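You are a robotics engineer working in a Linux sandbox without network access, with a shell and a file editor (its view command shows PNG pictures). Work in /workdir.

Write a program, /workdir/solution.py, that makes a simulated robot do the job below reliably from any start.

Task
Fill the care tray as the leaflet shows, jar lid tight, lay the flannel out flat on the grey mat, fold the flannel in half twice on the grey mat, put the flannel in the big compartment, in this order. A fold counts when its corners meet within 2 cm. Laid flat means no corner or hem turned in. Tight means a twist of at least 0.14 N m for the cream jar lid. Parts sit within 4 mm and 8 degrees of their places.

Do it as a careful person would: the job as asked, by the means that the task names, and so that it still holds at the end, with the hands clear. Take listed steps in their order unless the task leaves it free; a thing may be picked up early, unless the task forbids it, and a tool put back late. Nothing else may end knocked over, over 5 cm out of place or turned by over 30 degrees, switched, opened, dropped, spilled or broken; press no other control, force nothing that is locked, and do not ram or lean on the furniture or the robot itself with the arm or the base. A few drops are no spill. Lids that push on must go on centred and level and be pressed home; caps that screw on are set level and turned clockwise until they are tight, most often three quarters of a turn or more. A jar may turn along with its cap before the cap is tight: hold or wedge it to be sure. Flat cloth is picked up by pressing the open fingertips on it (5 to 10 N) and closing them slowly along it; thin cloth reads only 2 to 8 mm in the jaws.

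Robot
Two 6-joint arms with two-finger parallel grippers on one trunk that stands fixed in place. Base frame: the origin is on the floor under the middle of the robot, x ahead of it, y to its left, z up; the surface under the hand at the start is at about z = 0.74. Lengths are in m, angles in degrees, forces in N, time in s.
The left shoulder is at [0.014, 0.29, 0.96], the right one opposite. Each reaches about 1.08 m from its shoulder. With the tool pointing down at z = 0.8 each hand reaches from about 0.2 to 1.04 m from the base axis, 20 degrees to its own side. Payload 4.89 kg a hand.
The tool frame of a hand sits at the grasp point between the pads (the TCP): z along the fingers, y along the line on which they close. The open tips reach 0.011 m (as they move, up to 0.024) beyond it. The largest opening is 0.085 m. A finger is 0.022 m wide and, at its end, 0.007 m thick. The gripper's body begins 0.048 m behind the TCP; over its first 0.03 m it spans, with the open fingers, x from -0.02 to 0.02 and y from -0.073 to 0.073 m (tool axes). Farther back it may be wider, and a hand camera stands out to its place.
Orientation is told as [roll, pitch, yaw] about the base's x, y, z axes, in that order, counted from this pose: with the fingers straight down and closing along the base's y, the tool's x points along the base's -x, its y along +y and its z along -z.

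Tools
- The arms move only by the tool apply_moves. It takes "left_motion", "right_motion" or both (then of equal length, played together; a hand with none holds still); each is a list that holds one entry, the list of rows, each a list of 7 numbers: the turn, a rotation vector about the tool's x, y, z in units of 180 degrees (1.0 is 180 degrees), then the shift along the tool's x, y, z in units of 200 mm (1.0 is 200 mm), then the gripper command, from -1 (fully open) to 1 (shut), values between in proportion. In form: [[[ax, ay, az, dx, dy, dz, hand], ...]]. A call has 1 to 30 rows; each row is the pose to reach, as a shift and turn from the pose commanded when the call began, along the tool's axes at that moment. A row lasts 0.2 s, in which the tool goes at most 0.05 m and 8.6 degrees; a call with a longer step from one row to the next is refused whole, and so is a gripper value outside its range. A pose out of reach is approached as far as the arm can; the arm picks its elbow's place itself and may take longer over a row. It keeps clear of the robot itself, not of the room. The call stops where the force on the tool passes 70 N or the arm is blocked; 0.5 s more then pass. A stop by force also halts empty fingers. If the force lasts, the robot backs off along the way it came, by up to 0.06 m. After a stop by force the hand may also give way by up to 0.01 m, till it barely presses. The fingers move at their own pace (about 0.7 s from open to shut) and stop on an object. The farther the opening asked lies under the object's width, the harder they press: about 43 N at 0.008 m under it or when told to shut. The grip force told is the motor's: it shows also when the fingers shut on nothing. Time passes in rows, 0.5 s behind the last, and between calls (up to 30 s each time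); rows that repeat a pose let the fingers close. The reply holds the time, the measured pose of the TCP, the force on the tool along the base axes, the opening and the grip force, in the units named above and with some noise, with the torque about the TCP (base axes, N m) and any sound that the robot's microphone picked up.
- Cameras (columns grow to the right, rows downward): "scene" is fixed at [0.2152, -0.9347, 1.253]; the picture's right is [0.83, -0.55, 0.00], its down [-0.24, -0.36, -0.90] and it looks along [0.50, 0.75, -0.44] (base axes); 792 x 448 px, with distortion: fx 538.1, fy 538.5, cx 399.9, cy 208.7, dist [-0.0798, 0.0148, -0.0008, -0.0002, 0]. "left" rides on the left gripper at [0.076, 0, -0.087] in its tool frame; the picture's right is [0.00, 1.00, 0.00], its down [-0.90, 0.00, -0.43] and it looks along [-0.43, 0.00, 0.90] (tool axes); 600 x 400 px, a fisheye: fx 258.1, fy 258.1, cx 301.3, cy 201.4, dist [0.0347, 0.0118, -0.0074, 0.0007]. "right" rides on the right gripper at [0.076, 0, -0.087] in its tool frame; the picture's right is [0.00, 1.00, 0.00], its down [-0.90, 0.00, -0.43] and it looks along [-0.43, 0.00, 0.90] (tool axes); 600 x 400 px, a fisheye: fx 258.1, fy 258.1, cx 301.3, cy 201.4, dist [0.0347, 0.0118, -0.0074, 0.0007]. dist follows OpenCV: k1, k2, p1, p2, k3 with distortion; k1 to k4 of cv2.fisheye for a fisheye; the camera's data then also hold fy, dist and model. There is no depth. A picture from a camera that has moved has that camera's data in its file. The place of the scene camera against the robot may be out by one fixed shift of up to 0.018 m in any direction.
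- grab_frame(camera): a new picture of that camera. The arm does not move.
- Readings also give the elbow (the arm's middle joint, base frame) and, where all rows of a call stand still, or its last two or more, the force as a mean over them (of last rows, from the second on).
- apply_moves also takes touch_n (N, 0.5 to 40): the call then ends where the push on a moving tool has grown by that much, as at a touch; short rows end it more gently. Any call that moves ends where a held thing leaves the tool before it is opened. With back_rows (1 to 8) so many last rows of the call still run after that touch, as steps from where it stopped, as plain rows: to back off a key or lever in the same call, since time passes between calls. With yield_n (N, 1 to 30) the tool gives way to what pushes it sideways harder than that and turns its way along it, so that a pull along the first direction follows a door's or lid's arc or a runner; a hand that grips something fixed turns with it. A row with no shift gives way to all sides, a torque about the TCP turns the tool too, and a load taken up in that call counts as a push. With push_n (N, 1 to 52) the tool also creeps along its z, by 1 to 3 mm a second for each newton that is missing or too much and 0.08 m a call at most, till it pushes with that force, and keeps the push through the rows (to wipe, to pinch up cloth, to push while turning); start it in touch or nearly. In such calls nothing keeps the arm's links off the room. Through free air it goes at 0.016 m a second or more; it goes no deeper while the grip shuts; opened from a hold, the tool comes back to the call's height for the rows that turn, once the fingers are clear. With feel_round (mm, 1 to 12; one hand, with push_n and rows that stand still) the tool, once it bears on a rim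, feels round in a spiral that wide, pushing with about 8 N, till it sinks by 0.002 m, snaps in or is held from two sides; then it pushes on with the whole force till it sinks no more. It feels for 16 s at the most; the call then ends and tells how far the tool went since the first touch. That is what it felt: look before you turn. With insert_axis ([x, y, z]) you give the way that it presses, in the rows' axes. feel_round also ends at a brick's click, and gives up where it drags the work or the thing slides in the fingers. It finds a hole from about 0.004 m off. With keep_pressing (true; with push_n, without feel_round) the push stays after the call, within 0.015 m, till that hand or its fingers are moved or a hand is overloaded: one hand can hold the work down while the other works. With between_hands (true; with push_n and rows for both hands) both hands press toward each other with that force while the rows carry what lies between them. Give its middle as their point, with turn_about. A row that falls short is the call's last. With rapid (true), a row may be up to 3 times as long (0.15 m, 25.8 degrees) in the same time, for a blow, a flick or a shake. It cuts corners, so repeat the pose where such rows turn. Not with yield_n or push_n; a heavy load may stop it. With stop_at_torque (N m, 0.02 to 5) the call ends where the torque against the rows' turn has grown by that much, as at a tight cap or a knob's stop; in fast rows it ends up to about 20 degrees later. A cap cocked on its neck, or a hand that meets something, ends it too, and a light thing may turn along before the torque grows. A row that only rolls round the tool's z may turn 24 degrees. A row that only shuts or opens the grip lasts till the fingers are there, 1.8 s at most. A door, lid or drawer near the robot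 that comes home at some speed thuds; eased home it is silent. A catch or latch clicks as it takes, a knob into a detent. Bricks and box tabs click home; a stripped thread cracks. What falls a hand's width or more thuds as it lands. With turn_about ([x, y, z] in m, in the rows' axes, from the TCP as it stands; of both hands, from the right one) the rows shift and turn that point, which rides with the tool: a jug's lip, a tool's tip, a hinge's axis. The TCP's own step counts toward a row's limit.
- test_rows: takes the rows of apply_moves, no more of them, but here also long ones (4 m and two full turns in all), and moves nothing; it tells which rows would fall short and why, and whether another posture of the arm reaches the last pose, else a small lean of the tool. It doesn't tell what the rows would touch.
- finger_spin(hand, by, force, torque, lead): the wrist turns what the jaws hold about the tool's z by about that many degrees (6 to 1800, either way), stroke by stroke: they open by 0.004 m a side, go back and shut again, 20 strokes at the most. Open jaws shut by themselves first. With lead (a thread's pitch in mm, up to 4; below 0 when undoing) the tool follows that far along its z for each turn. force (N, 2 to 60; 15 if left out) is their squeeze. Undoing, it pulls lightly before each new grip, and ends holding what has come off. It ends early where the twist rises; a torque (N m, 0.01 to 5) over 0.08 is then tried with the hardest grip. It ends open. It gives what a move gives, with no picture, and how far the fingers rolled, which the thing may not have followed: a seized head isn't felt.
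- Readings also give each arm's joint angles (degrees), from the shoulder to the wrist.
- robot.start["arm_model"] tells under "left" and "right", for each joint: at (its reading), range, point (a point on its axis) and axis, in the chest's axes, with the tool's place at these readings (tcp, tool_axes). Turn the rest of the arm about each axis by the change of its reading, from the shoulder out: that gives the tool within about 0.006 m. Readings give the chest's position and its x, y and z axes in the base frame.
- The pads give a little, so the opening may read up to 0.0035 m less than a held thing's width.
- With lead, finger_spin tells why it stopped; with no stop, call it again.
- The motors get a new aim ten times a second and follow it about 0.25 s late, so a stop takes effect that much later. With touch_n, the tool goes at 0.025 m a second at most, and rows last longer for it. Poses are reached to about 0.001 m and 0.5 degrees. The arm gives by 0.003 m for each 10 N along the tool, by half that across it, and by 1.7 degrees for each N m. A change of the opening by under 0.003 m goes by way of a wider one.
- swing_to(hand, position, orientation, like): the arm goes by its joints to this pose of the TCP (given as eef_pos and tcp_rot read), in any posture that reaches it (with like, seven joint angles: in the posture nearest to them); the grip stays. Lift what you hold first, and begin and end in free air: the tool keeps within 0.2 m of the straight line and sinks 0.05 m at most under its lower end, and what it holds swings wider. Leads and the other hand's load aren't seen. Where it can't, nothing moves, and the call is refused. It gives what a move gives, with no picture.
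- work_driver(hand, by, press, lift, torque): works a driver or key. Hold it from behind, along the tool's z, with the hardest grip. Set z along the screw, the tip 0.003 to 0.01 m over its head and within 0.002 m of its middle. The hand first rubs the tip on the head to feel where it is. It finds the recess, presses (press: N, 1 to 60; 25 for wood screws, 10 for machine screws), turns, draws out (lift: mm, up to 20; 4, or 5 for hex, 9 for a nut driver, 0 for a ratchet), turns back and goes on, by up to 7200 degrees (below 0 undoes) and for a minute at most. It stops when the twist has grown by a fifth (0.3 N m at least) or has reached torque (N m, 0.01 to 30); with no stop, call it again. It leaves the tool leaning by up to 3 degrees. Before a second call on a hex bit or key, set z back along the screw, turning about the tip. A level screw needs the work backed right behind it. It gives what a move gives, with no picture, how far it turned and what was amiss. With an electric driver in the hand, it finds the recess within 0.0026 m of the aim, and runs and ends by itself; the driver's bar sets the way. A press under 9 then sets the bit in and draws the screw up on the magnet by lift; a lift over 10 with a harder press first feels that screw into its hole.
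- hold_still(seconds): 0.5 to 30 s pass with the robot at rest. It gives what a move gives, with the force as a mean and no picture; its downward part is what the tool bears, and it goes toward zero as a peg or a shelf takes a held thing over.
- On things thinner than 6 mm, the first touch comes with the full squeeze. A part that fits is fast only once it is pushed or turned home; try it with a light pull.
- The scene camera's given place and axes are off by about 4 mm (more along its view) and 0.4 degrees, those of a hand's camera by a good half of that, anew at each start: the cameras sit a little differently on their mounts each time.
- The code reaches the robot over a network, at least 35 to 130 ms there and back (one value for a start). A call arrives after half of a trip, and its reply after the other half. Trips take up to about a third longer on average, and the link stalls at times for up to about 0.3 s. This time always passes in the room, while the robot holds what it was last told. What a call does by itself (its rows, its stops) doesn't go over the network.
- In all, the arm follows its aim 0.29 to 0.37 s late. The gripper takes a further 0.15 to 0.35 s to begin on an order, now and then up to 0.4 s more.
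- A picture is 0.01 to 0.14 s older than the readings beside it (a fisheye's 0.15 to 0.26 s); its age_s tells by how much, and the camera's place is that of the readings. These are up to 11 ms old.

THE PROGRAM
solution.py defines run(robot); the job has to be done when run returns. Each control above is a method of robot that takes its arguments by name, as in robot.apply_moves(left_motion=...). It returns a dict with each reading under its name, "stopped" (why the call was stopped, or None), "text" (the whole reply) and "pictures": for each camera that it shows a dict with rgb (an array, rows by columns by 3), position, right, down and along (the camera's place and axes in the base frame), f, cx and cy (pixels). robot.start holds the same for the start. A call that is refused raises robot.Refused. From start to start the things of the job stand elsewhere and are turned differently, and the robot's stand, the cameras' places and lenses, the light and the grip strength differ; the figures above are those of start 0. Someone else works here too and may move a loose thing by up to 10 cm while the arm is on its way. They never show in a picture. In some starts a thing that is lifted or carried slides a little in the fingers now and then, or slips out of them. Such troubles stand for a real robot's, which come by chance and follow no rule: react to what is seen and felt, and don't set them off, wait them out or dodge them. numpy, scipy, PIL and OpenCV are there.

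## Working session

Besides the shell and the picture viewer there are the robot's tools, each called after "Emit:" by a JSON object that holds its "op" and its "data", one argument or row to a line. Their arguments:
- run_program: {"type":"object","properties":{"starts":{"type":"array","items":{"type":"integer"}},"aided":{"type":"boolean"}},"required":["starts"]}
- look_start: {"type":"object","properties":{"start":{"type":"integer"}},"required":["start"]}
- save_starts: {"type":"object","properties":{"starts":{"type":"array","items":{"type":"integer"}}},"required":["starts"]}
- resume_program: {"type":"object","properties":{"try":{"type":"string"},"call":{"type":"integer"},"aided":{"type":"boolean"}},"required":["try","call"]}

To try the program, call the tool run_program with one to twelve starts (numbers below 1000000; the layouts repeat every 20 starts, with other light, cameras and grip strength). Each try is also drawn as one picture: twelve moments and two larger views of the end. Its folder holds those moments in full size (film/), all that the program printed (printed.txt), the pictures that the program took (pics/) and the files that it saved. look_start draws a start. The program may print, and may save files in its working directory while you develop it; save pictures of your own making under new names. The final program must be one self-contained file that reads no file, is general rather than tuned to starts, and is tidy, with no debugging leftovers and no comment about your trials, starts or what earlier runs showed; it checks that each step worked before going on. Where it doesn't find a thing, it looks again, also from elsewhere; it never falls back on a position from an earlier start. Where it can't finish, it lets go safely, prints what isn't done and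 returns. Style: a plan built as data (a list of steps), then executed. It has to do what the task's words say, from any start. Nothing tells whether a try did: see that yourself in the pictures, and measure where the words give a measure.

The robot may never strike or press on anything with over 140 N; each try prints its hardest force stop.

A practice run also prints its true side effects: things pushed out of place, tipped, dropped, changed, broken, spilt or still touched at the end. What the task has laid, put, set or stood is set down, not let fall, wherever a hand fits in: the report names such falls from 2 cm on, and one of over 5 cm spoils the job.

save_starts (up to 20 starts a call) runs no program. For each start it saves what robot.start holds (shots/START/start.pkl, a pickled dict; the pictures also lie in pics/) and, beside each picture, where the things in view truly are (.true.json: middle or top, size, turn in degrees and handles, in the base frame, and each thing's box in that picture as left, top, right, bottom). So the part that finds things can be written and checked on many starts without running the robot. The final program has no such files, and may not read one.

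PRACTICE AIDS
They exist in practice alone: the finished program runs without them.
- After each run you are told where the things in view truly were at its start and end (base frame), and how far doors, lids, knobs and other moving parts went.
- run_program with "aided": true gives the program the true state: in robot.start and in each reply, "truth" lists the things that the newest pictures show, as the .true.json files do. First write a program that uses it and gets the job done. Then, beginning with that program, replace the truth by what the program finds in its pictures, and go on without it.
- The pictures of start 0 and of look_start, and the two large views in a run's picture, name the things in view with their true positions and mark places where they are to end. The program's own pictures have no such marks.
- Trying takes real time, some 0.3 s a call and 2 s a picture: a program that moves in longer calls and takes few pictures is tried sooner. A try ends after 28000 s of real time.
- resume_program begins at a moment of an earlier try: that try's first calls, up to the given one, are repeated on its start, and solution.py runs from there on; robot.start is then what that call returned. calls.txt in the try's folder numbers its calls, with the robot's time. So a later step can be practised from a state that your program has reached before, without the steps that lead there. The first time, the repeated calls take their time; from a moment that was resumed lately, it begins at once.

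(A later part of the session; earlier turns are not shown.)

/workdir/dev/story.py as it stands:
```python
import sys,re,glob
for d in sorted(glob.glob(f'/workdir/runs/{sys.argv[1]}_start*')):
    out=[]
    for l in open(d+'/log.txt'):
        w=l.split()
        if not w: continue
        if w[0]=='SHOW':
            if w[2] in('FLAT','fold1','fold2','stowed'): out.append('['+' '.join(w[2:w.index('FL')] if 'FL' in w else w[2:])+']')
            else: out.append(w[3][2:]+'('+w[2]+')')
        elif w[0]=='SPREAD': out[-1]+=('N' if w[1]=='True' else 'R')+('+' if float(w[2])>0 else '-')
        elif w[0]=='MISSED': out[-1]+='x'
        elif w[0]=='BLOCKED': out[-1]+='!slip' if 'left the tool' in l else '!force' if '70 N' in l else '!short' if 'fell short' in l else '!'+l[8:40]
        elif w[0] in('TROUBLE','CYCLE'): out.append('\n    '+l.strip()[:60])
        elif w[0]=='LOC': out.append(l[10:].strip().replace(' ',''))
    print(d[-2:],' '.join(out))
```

```bash
cd /workdir && cat dev/m2.py dev/mont.py; python3 - <<'EOF'
import pickle, cv2, numpy as np
ims=[]
for f in ['029_start47/p056','029_start47/p051','029_start47/p054','029_start42/p112','029_start42/p118','029_start42/p132']:
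    try:
        d=pickle.load(open('/workdir/runs/%s.pkl'%f,'rb')); ims.append(d['pic']['rgb'][:,:,::-1])
    except Exception as e: print(e); ims.append(np.zeros((400,600,3),np.uint8))
cv2.imwrite('/workdir/view/a.png', np.vstack([np.hstack(ims[:3]),np.hstack(ims[3:])]))
EOF
ls runs/029_start47/p0[45]*.pkl | tr '\n' ' '
```

```text
import sys; sys.path.insert(0,'/workdir/dev')
exec(''.join(open('/workdir/'+f).read() for f in ('src/a_base.py','src/b_view.py','src/c_job.py','src/d_tray.py','src/e_cloth.py','dev/devlib.py')))
from truth import *; from mont import *
def sview(i,h):
    d=start(i); tool=Pose(np.array(d[h+'_eef_pos']),Rotation.from_euler('xyz',d[h+'_tcp_rot'],degrees=True).as_matrix()@DOWN)
    return View(d['pictures'][h],tool,OPEN)
import cv2, numpy as np, sys
def mont(files, cols, out, scale=1.0, labels=None):
    ims=[cv2.imread(f) if isinstance(f,str) else f for f in files]
    ims=[cv2.resize(i,None,fx=scale,fy=scale,interpolation=cv2.INTER_AREA if scale<1 else cv2.INTER_CUBIC) for i in ims]
    h=max(i.shape[0] for i in ims); w=max(i.shape[1] for i in ims)
    rows=(len(ims)+cols-1)//cols
    M=np.zeros((rows*h,cols*w,3),np.uint8)
    for k,i in enumerate(ims):
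        r,c=divmod(k,cols); M[r*h:r*h+i.shape[0],c*w:c*w+i.shape[1]]=i
        if labels: cv2.putText(M,str(labels[k]),(c*w+5,r*h+20),0,0.6,(0,0,255),2)
    cv2.imwrite(out,M)
[Errno 2] No such file or directory: '/workdir/runs/029_start47/p051.pkl'
runs/029_start47/p046.pkl runs/029_start47/p054.pkl runs/029_start47/p056.pkl runs/029_start47/p058.pkl 
```

View /workdir/view/a.png

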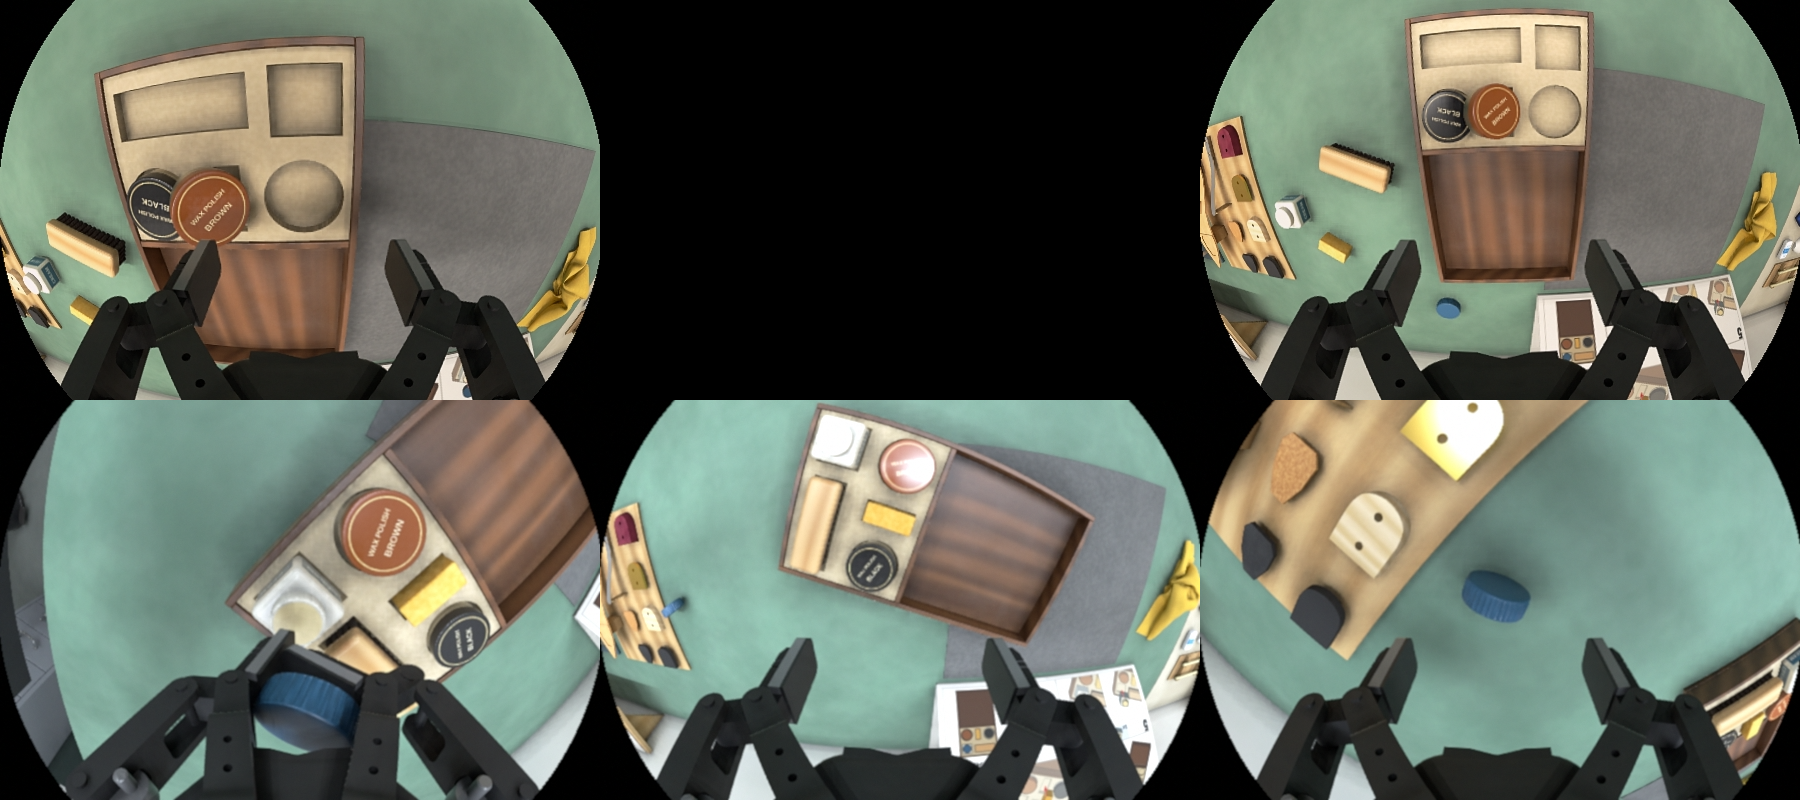

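```bash
cd /workdir
grep -h "left the tool" runs/01[3-9]*/log.txt runs/02[0-6]*/log.txt | grep "^#" | sed 's/; the commanded.*//' | cut -c1-250 | head -24; grep -h "BLOCKED\|TROUBLE" runs/017*/log.txt | cut -c1-90 | sort | uniq -c | sort -rn | head
```

```text
#172 apply t=498 {'push_n': 7} l [0.7259, 0.2093, 0.7689] [-0.5, -0.1, 0.8] F[-0.6, -1.7, 2.3] w0.0062 r [0.7362, -0.0163, 0.769] [0.3, -0.1, 1.1] F[-0.3, 0.3, 1.7] w0.0119 stopped in row 7 (right hand): the held thing left the tool
#185 apply t=533  l [0.5248, 0.1694, 0.8133] [0.3, 0.2, -3.5] F[0.0, -0.2, -0.5] w0.0021 r [0.5125, -0.053, 0.8143] [-0.7, 0.3, -3.6] F[1.3, -0.2, -0.8] w0.0000 stopped in row 4 (right hand): the held thing left the tool
#198 apply t=589 {'push_n': 7} l [0.77, 0.2222, 0.7686] [-0.2, -0.1, -86.9] F[-0.9, 0.9, 1.1] w0.0133 r [0.7753, -0.0031, 0.7678] [0.1, 0.0, 93.1] F[0.2, 0.1, 1.1] w0.0107 stopped in row 6 (left hand): the held thing left the tool
#223 apply t=664 {'push_n': 7} l [0.6164, 0.3076, 0.7667] [0.4, -0.3, -71.3] F[0.2, 0.0, 1.2] w0.0109 r [0.6799, 0.0892, 0.7676] [0.5, 0.3, 108.8] F[-1.5, -0.8, 2.8] w0.0138 stopped in row 6 (right hand): the held thing left the tool
#260 apply t=780  l [0.7628, 0.2105, 0.8295] [-0.6, 0.1, -90.9] F[3.5, 1.6, -4.3] w0.0083 r [0.7575, -0.003, 0.8302] [0.2, 0.3, 88.9] F[3.4, -1.7, -3.4] w0.0000 stopped in row 5 (right hand): the held thing left the tool
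#26 apply t=59 {'push_n': 7} l [0.6759, 0.2015, 0.766] [0.1, 0.0, -108.5] F[0.3, 0.5, 1.9] w0.0100 r [0.6205, -0.0124, 0.7683] [-0.5, -0.2, 71.6] F[2.6, -1.1, 4.0] w0.0139 stopped in row 6 (right hand): the held thing left the tool
#61 apply t=165  l [0.8178, 0.1712, 0.8616] [-0.6, 0.2, -96.1] F[1.5, -0.3, -2.9] w0.0024 r [0.7823, -0.0902, 0.8626] [-0.1, 0.1, 83.9] F[1.4, 0.1, -3.1] w0.0001 stopped in row 6 (right hand): the held thing left the tool
#135 apply t=402 {'touch_n': 2.5} l [0.5007, 0.1711, 1.1216] [-0.6, 0.1, -90.8] F[-0.3, -0.2, 0.4] w0.0000 r [0.4991, -0.0855, 1.1211] [0.3, -0.1, 89.5] F[-0.9, 0.1, 0.3] w0.0025 stopped in row 10 (left hand): the held thing left the tool
#159 apply t=469 {'touch_n': 2.5} l [0.4976, 0.1743, 1.1221] [0.2, -0.1, -91.5] F[-0.1, -0.4, 0.1] w0.0021 r [0.4979, -0.0862, 1.122] [0.4, -0.1, 88.5] F[-0.1, 0.1, -0.4] w0.0000 stopped in row 14 (right hand): the held thing left the tool
#105 apply t=278  l [0.6967, 0.1848, 0.8428] [0.1, -0.1, -87.1] F[1.2, 0.0, -2.1] w0.0002 stopped in row 4 (left hand): the held thing left the tool
#151 apply t=401 {'push_n': 7} l [0.8227, 0.2792, 0.7678] [-0.3, 0.1, -89.9] F[-1.4, -0.4, 1.5] w0.0116 r [0.8251, 0.0447, 0.7677] [0.0, -0.2, 90.2] F[-1.8, -0.3, 3.9] w0.0140 stopped in row 6 (right hand): the held thing left the tool
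#163 apply t=434 {'push_n': 7} l [0.8353, 0.3116, 0.7678] [0.0, 0.2, -91.7] F[-0.2, 0.2, 1.6] w0.0024 r [0.8291, 0.0747, 0.7674] [0.3, -0.1, 88.1] F[-1.8, 0.2, 2.4] w0.0023 stopped in row 8 (right hand): the held thing left the tool
#91 apply t=230  l [0.7321, 0.1473, 0.8037] [0.1, 0.5, -1.0] F[-2.4, 0.1, 0.4] w0.0019 r [0.7323, -0.0653, 0.8053] [-0.2, -0.2, -1.2] F[-2.2, -0.9, 0.6] w0.0000 stopped in row 3 (right hand): the held thing left the tool
#224 apply t=581  l [0.5241, 0.1487, 0.8499] [-0.4, 0.4, -90.9] F[0.4, 0.0, -0.8] w0.0024 r [0.5228, -0.0879, 0.8483] [0.4, -0.2, 89.4] F[1.6, 0.8, -0.8] w0.0000 stopped in row 5 (right hand): the held thing left the tool
#307 apply t=844  l [0.4922, 0.1085, 0.7951] [0.5, -0.6, 3.2] F[1.0, -0.1, -0.6] w0.0021 r [0.5017, -0.1184, 0.7959] [-0.3, 0.1, 3.0] F[0.6, 0.3, -0.4] w0.0001 stopped in row 3 (right hand): the held thing left the tool
#71 apply t=185  l [0.5628, 0.3533, 0.7995] [0.3, 0.0, -12.8] F[1.2, 1.6, -2.2] w0.0020 r [0.5122, 0.1375, 0.7983] [-0.2, 0.2, -12.9] F[0.3, 0.5, -2.4] w0.0001 stopped in row 3 (right hand): the held thing left the tool
#116 apply t=326  l [0.6886, 0.2729, 0.83] [0.4, -0.1, 4.6] F[-0.2, 0.5, -0.7] w0.0000 r [0.7047, 0.0523, 0.8301] [0.0, 0.2, 4.2] F[0.4, 0.1, -0.6] w0.0015 stopped in row 4 (left hand): the held thing left the tool
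#203 apply t=590  l [0.7194, 0.247, 0.8156] [0.0, 0.0, -91.7] F[1.0, 0.1, -1.9] w0.0028 r [0.714, 0.0397, 0.8161] [0.2, 0.5, 88.3] F[1.3, -0.6, -2.7] w0.0002 stopped in row 4 (right hand): the held thing left the tool
#211 apply t=611 {'push_n': 7} l [0.5099, 0.2594, 0.7677] [0.7, 0.1, -91.2] F[-0.7, -0.2, 2.2] w0.0071 r [0.5053, 0.0563, 0.7691] [-0.6, 0.0, 88.7] F[-0.5, -1.0, 1.3] w0.0133 stopped in row 7 (right hand): the held thing left the tool
#355 apply t=1043 {'push_n': 7} l [0.7237, 0.2692, 0.7676] [0.1, -0.2, 0.6] F[0.7, -0.7, 1.4] w0.0067 r [0.7218, 0.0491, 0.7684] [-0.3, -0.1, 1.0] F[0.1, 1.4, 2.0] w0.0029 stopped in row 7 (left hand): the held thing left the tool
#81 apply t=201  l [0.8166, 0.2118, 0.8121] [-1.0, 0.2, -90.2] F[0.0, 0.5, -1.4] w0.0046 r [0.8188, -0.0144, 0.8127] [0.1, 0.0, 89.3] F[0.8, -0.3, -2.3] w0.0001 stopped in row 4 (right hand): the held thing left the tool
#160 apply t=425  l [0.7965, 0.136, 0.8393] [-0.3, 0.9, 1.5] F[0.5, 1.2, -2.0] w0.0031 r [0.7994, -0.0413, 0.8391] [0.2, 0.2, 0.9] F[0.9, -1.1, -1.0] w0.0001 stopped in row 5 (right hand): the held thing left the tool
#247 apply t=686  l [0.8096, 0.2035, 0.829] [0.1, 0.1, -89.3] F[-0.9, 0.9, -0.3] w0.0002 r [0.8118, -0.0169, 0.8261] [0.1, -0.3, 90.9] F[0.6, 0.2, -1.5] w0.0078 stopped in row 4 (left hand): the held thing left the tool
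#319 apply t=892  l [0.7117, 0.1645, 0.7955] [0.1, 0.1, -89.8] F[-0.2, -0.1, 0.6] w0.0000 r [0.7135, -0.0723, 0.7971] [-0.5, -0.1, 90.1] F[0.0, 0.3, -0.2] w0.0022 stopped in row 4 (left hand): the held thing left the tool
     13 TROUBLE the flannel does not lie flat
      7 BLOCKED stopped in row 4 (left hand): the held thing left the tool; the commanded pose is 
      7 BLOCKED AGAIN the right hand fell short
      5 BLOCKED stopped in row 3 (right hand): the held thing left the tool; the commanded pose is
      4 BLOCKED stopped in row 4 (right hand): the held thing left the tool; the commanded pose is
      3 BLOCKED stopped in row 5 (right hand): the held thing left the tool; the commanded pose is
      2 TROUBLE the left hand fell short
      2 TROUBLE the hands cannot get clear
      2 BLOCKED stopped in row 3 (left hand): the held thing left the tool; the commanded pose is 
      1 TROUBLE the folded flannel was not caught
```

```bash
cd /workdir && python3 dev/story.py 017 | cut -c1-420 | head -30; cat dev/pick.py
```

```text
20 
    CYCLE 0.01 0 .24(inf) .44(6.4)R+ .92(1.9)x .91(3.2)R+ .94(2.8)x .92(4.0)R+ .95(3.4)R+ .94(3.9)R+ .95(3.9)R+ .98(2.9)R+ .97(2.8)R+ .96(2.7)R+ .97(2.2)R+ .97(1.1)x .95(2.5)N+ .97(0.4)!slipx 
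    TROUBLE the flannel does not lie flat 
    CYCLE 0.013 0 .92(1.9)N- .98(2.1)N+ .98(1.1)N- [FLAT s1.01 o0.96] [[-127,7,-7],[-130,-16,-2],[126,3,-2],[131,6,9]][268.0,127.0] [fold1 s0.52 o0.48 gap 12 23] [[-24,20,-3],[-3,-16,-8],[14,-5,4],[12,1,7]][142.0,138.0] [fold2 s0.29 o0.27 gap 46] [stowed s0.29 o0.25 gap 47]
21 
    CYCLE 0.013 0 .26(inf) .39(4.6)R+ .77(2.7)R+ .91(2.5)N- .97(1.9)x .97(4.1)R+ .01(2.1)x .01(2.9)R+ .97(0.9)x .95(2.7)x .94(5.1)x .93(6.7)N+ .95(0.6)x .94(5.4)N- .92(5.6)N- .88(7.3)R+ 
    TROUBLE the flannel does not lie flat 
    CYCLE 0.01 0 .93(2.7)N- .94(3.9)R+ .67(inf) .54(5.6)R+ .77(2.2)N+ .77(1.9)N+ .75(4.0)!slipx .57(3.1)N+ .73(3.4)R+ .93(2.7)N+ .95(3.8)R+ .91(1.9)N- .91(4.0)R+ .97(2.7)N+ .98(2.7)R+ .53(4.1)R+ 
    TROUBLE the flannel does not lie flat 
    TROUBLE the folded flannel was not caught
23 
    CYCLE 0.013 15 .25(inf) .34(4.8)R+ .62(1.1)x .61(5.0)x .60(6.0)!slipx .41(5.8)R+ .78(4.8)R+ .86(5.8)R+ .94(2.9)R+ .97(2.8)R+ .92(2.4)R+ .44(inf) .35(4.0)R+ .45(inf) .39(4.7)R+ .57(4.9)R+ 
    TROUBLE the flannel does not lie flat 
    CYCLE 0.01 15 .93(2.6)x .94(2.9)N- .97(3.0)N- .94(3.5)N- .98(4.1)N- .96(4.4)N- .98(4.2)R+ .00(2.1)R+ .99(2.6)N- [FLAT s1.01 o0.95] 
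    TROUBLE the left hand fell short [stowed s0.46 o0.44 gap 247]
24 
    CYCLE 0.01 0 .32(5.1)R+ .96(0.8)N- .37(4.2)R+ .86(2.1)N- [FLAT s1.01 o0.96] [[-130,5,-1],[-132,3,-1],[135,6,0],[127,-14,1]][264.0,132.0] [fold1 s0.52 o0.50 gap 3 21] [[-26,51,3],[-4,-36,-3],[36,-22,1],[-5,6,0]][152.0,141.0] [fold2 s0.31 o0.29 gap 96] 
    CYCLE 0.013 0 .30(inf)!slipx .30(inf) .38(5.2)R+ .85(2.5)N- .99(2.0)R+ .00(1.3)R+ .98(1.6)x .99(2.5)R+ .97(2.1)N- .97(3.2)N+ .97(2.7)R+ .99(3.7)R+ .94(3.2)R+ .93(4.1)R+ .89(2.9)R+ .91(2.9)N- 
    TROUBLE the flannel does not lie flat
25 
    CYCLE 0.013 0 .35(15.2) .49(3.7)R+ .65(1.0)N- .99(1.1)x .00(3.5)N- [FLAT s1.02 o0.96] [[133,1,-3],[-134,-3,2],[-128,0,3],[129,2,-2]][265.0,133.0] [fold1 s0.53 o0.51 gap 4 5] [[33,2,2],[7,-45,-6],[-27,15,9],[-13,28,-6]][149.0,139.0] [fold2 s0.31 o0.28 gap 76] 
    CYCLE 0.01 0 .30(inf) .38(5.2)R+ .71(2.3)N- [FLAT s1.00 o0.96] [[132,1,-4],[-121,-12,-1],[-135,5,8],[124,5,-2]][264.0,133.0] [fold1 s0.53 o0.50 gap 9 24] [[29,-4,23],[16,-46,-9],[-29,18,-2],[-15,33,-11]][154.0,137.0] [fold2 s0.32 o0.29 gap 84] [stowed s0.35 o0.31 gap 170]
26 
    CYCLE 0.01 15 .34(15.3) .44(4.5)R+ .50(5.3)R+ .39(4.2)R+ .88(1.3)R+ .00(1.2)x .99(2.9)!slipx .98(5.5)N- [FLAT s1.01 o0.95] [[139,-11,0],[123,12,1],[-138,-2,1],[-125,0,0]][274.0,135.0] [fold1 s0.55 o0.52 gap 13 28] [[41,-32,2],[-9,32,-3],[-21,37,-3],[-12,-38,6]][147.0,139.0] [fold2 s0.31 o0.29 gap 92] 
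    CYCLE 0.013 15 .30(inf) .46(4.4)R+ .40(inf) .43(7.1)R+ .64(3.9)R+ .97(3.2)R+ .98(2.9)!slipx .48(4.0)R+ .90(2.6)N+ .95(1.7)R+ .96(2.6)N+ .98(1.1)x .98(2.7)N+ .98(3.3)!slipx .96(3.2)x .96(5.6)R+ 
    TROUBLE the flannel does not lie flat [stowed s0.67 o0.64 gap 237]
28 
    CYCLE 0.01 0 .27(inf) .40(4.4)R+ .97(0.8)N- .97(1.4)x .96(3.5)R+ .96(0.3)!slipx .93(3.4)N- .95(4.3)N- .94(4.8)N- .90(5.5)!slipx .42(3.9)R+ .73(2.7)R+ .84(2.4)N+ .89(2.4)N- .91(3.3)N- .89(4.3)N- 
    TROUBLE the flannel does not lie flat 
    CYCLE 0.013 0 .88(2.7)!slipx .87(4.4)R+ .92(3.8)R+ .97(3.0)N+ .98(2.9)R+ .98(3.9)R+ .91(2.8)R+ .91(1.9)N+ .94(1.3)N- .97(3.7)R+ .95(2.4)N- .92(3.4)R+ .97(2.0)N- .96(1.3)N+ .97(3.6)R+ .95(2.1)R+ 
import sys, glob; sys.path.insert(0,'/workdir/dev')
from mont import *
# usage: pick.py RUN cols scale s:a-b s:c ...
run=sys.argv[1]; ims=[]; lab=[]
for it in sys.argv[4:]:
    s,r=it.split(':'); r=[int(x) for x in r.split('-')]
    for k in range(r[0],r[-1]+1):
        f=f'/workdir/runs/{run}_start{s}/c{k:02d}.png'
        if glob.glob(f): ims.append(f); lab.append(f'{s}:{k}')
mont(ims,int(sys.argv[2]),'/workdir/view/a.png',float(sys.argv[3]),lab)
```

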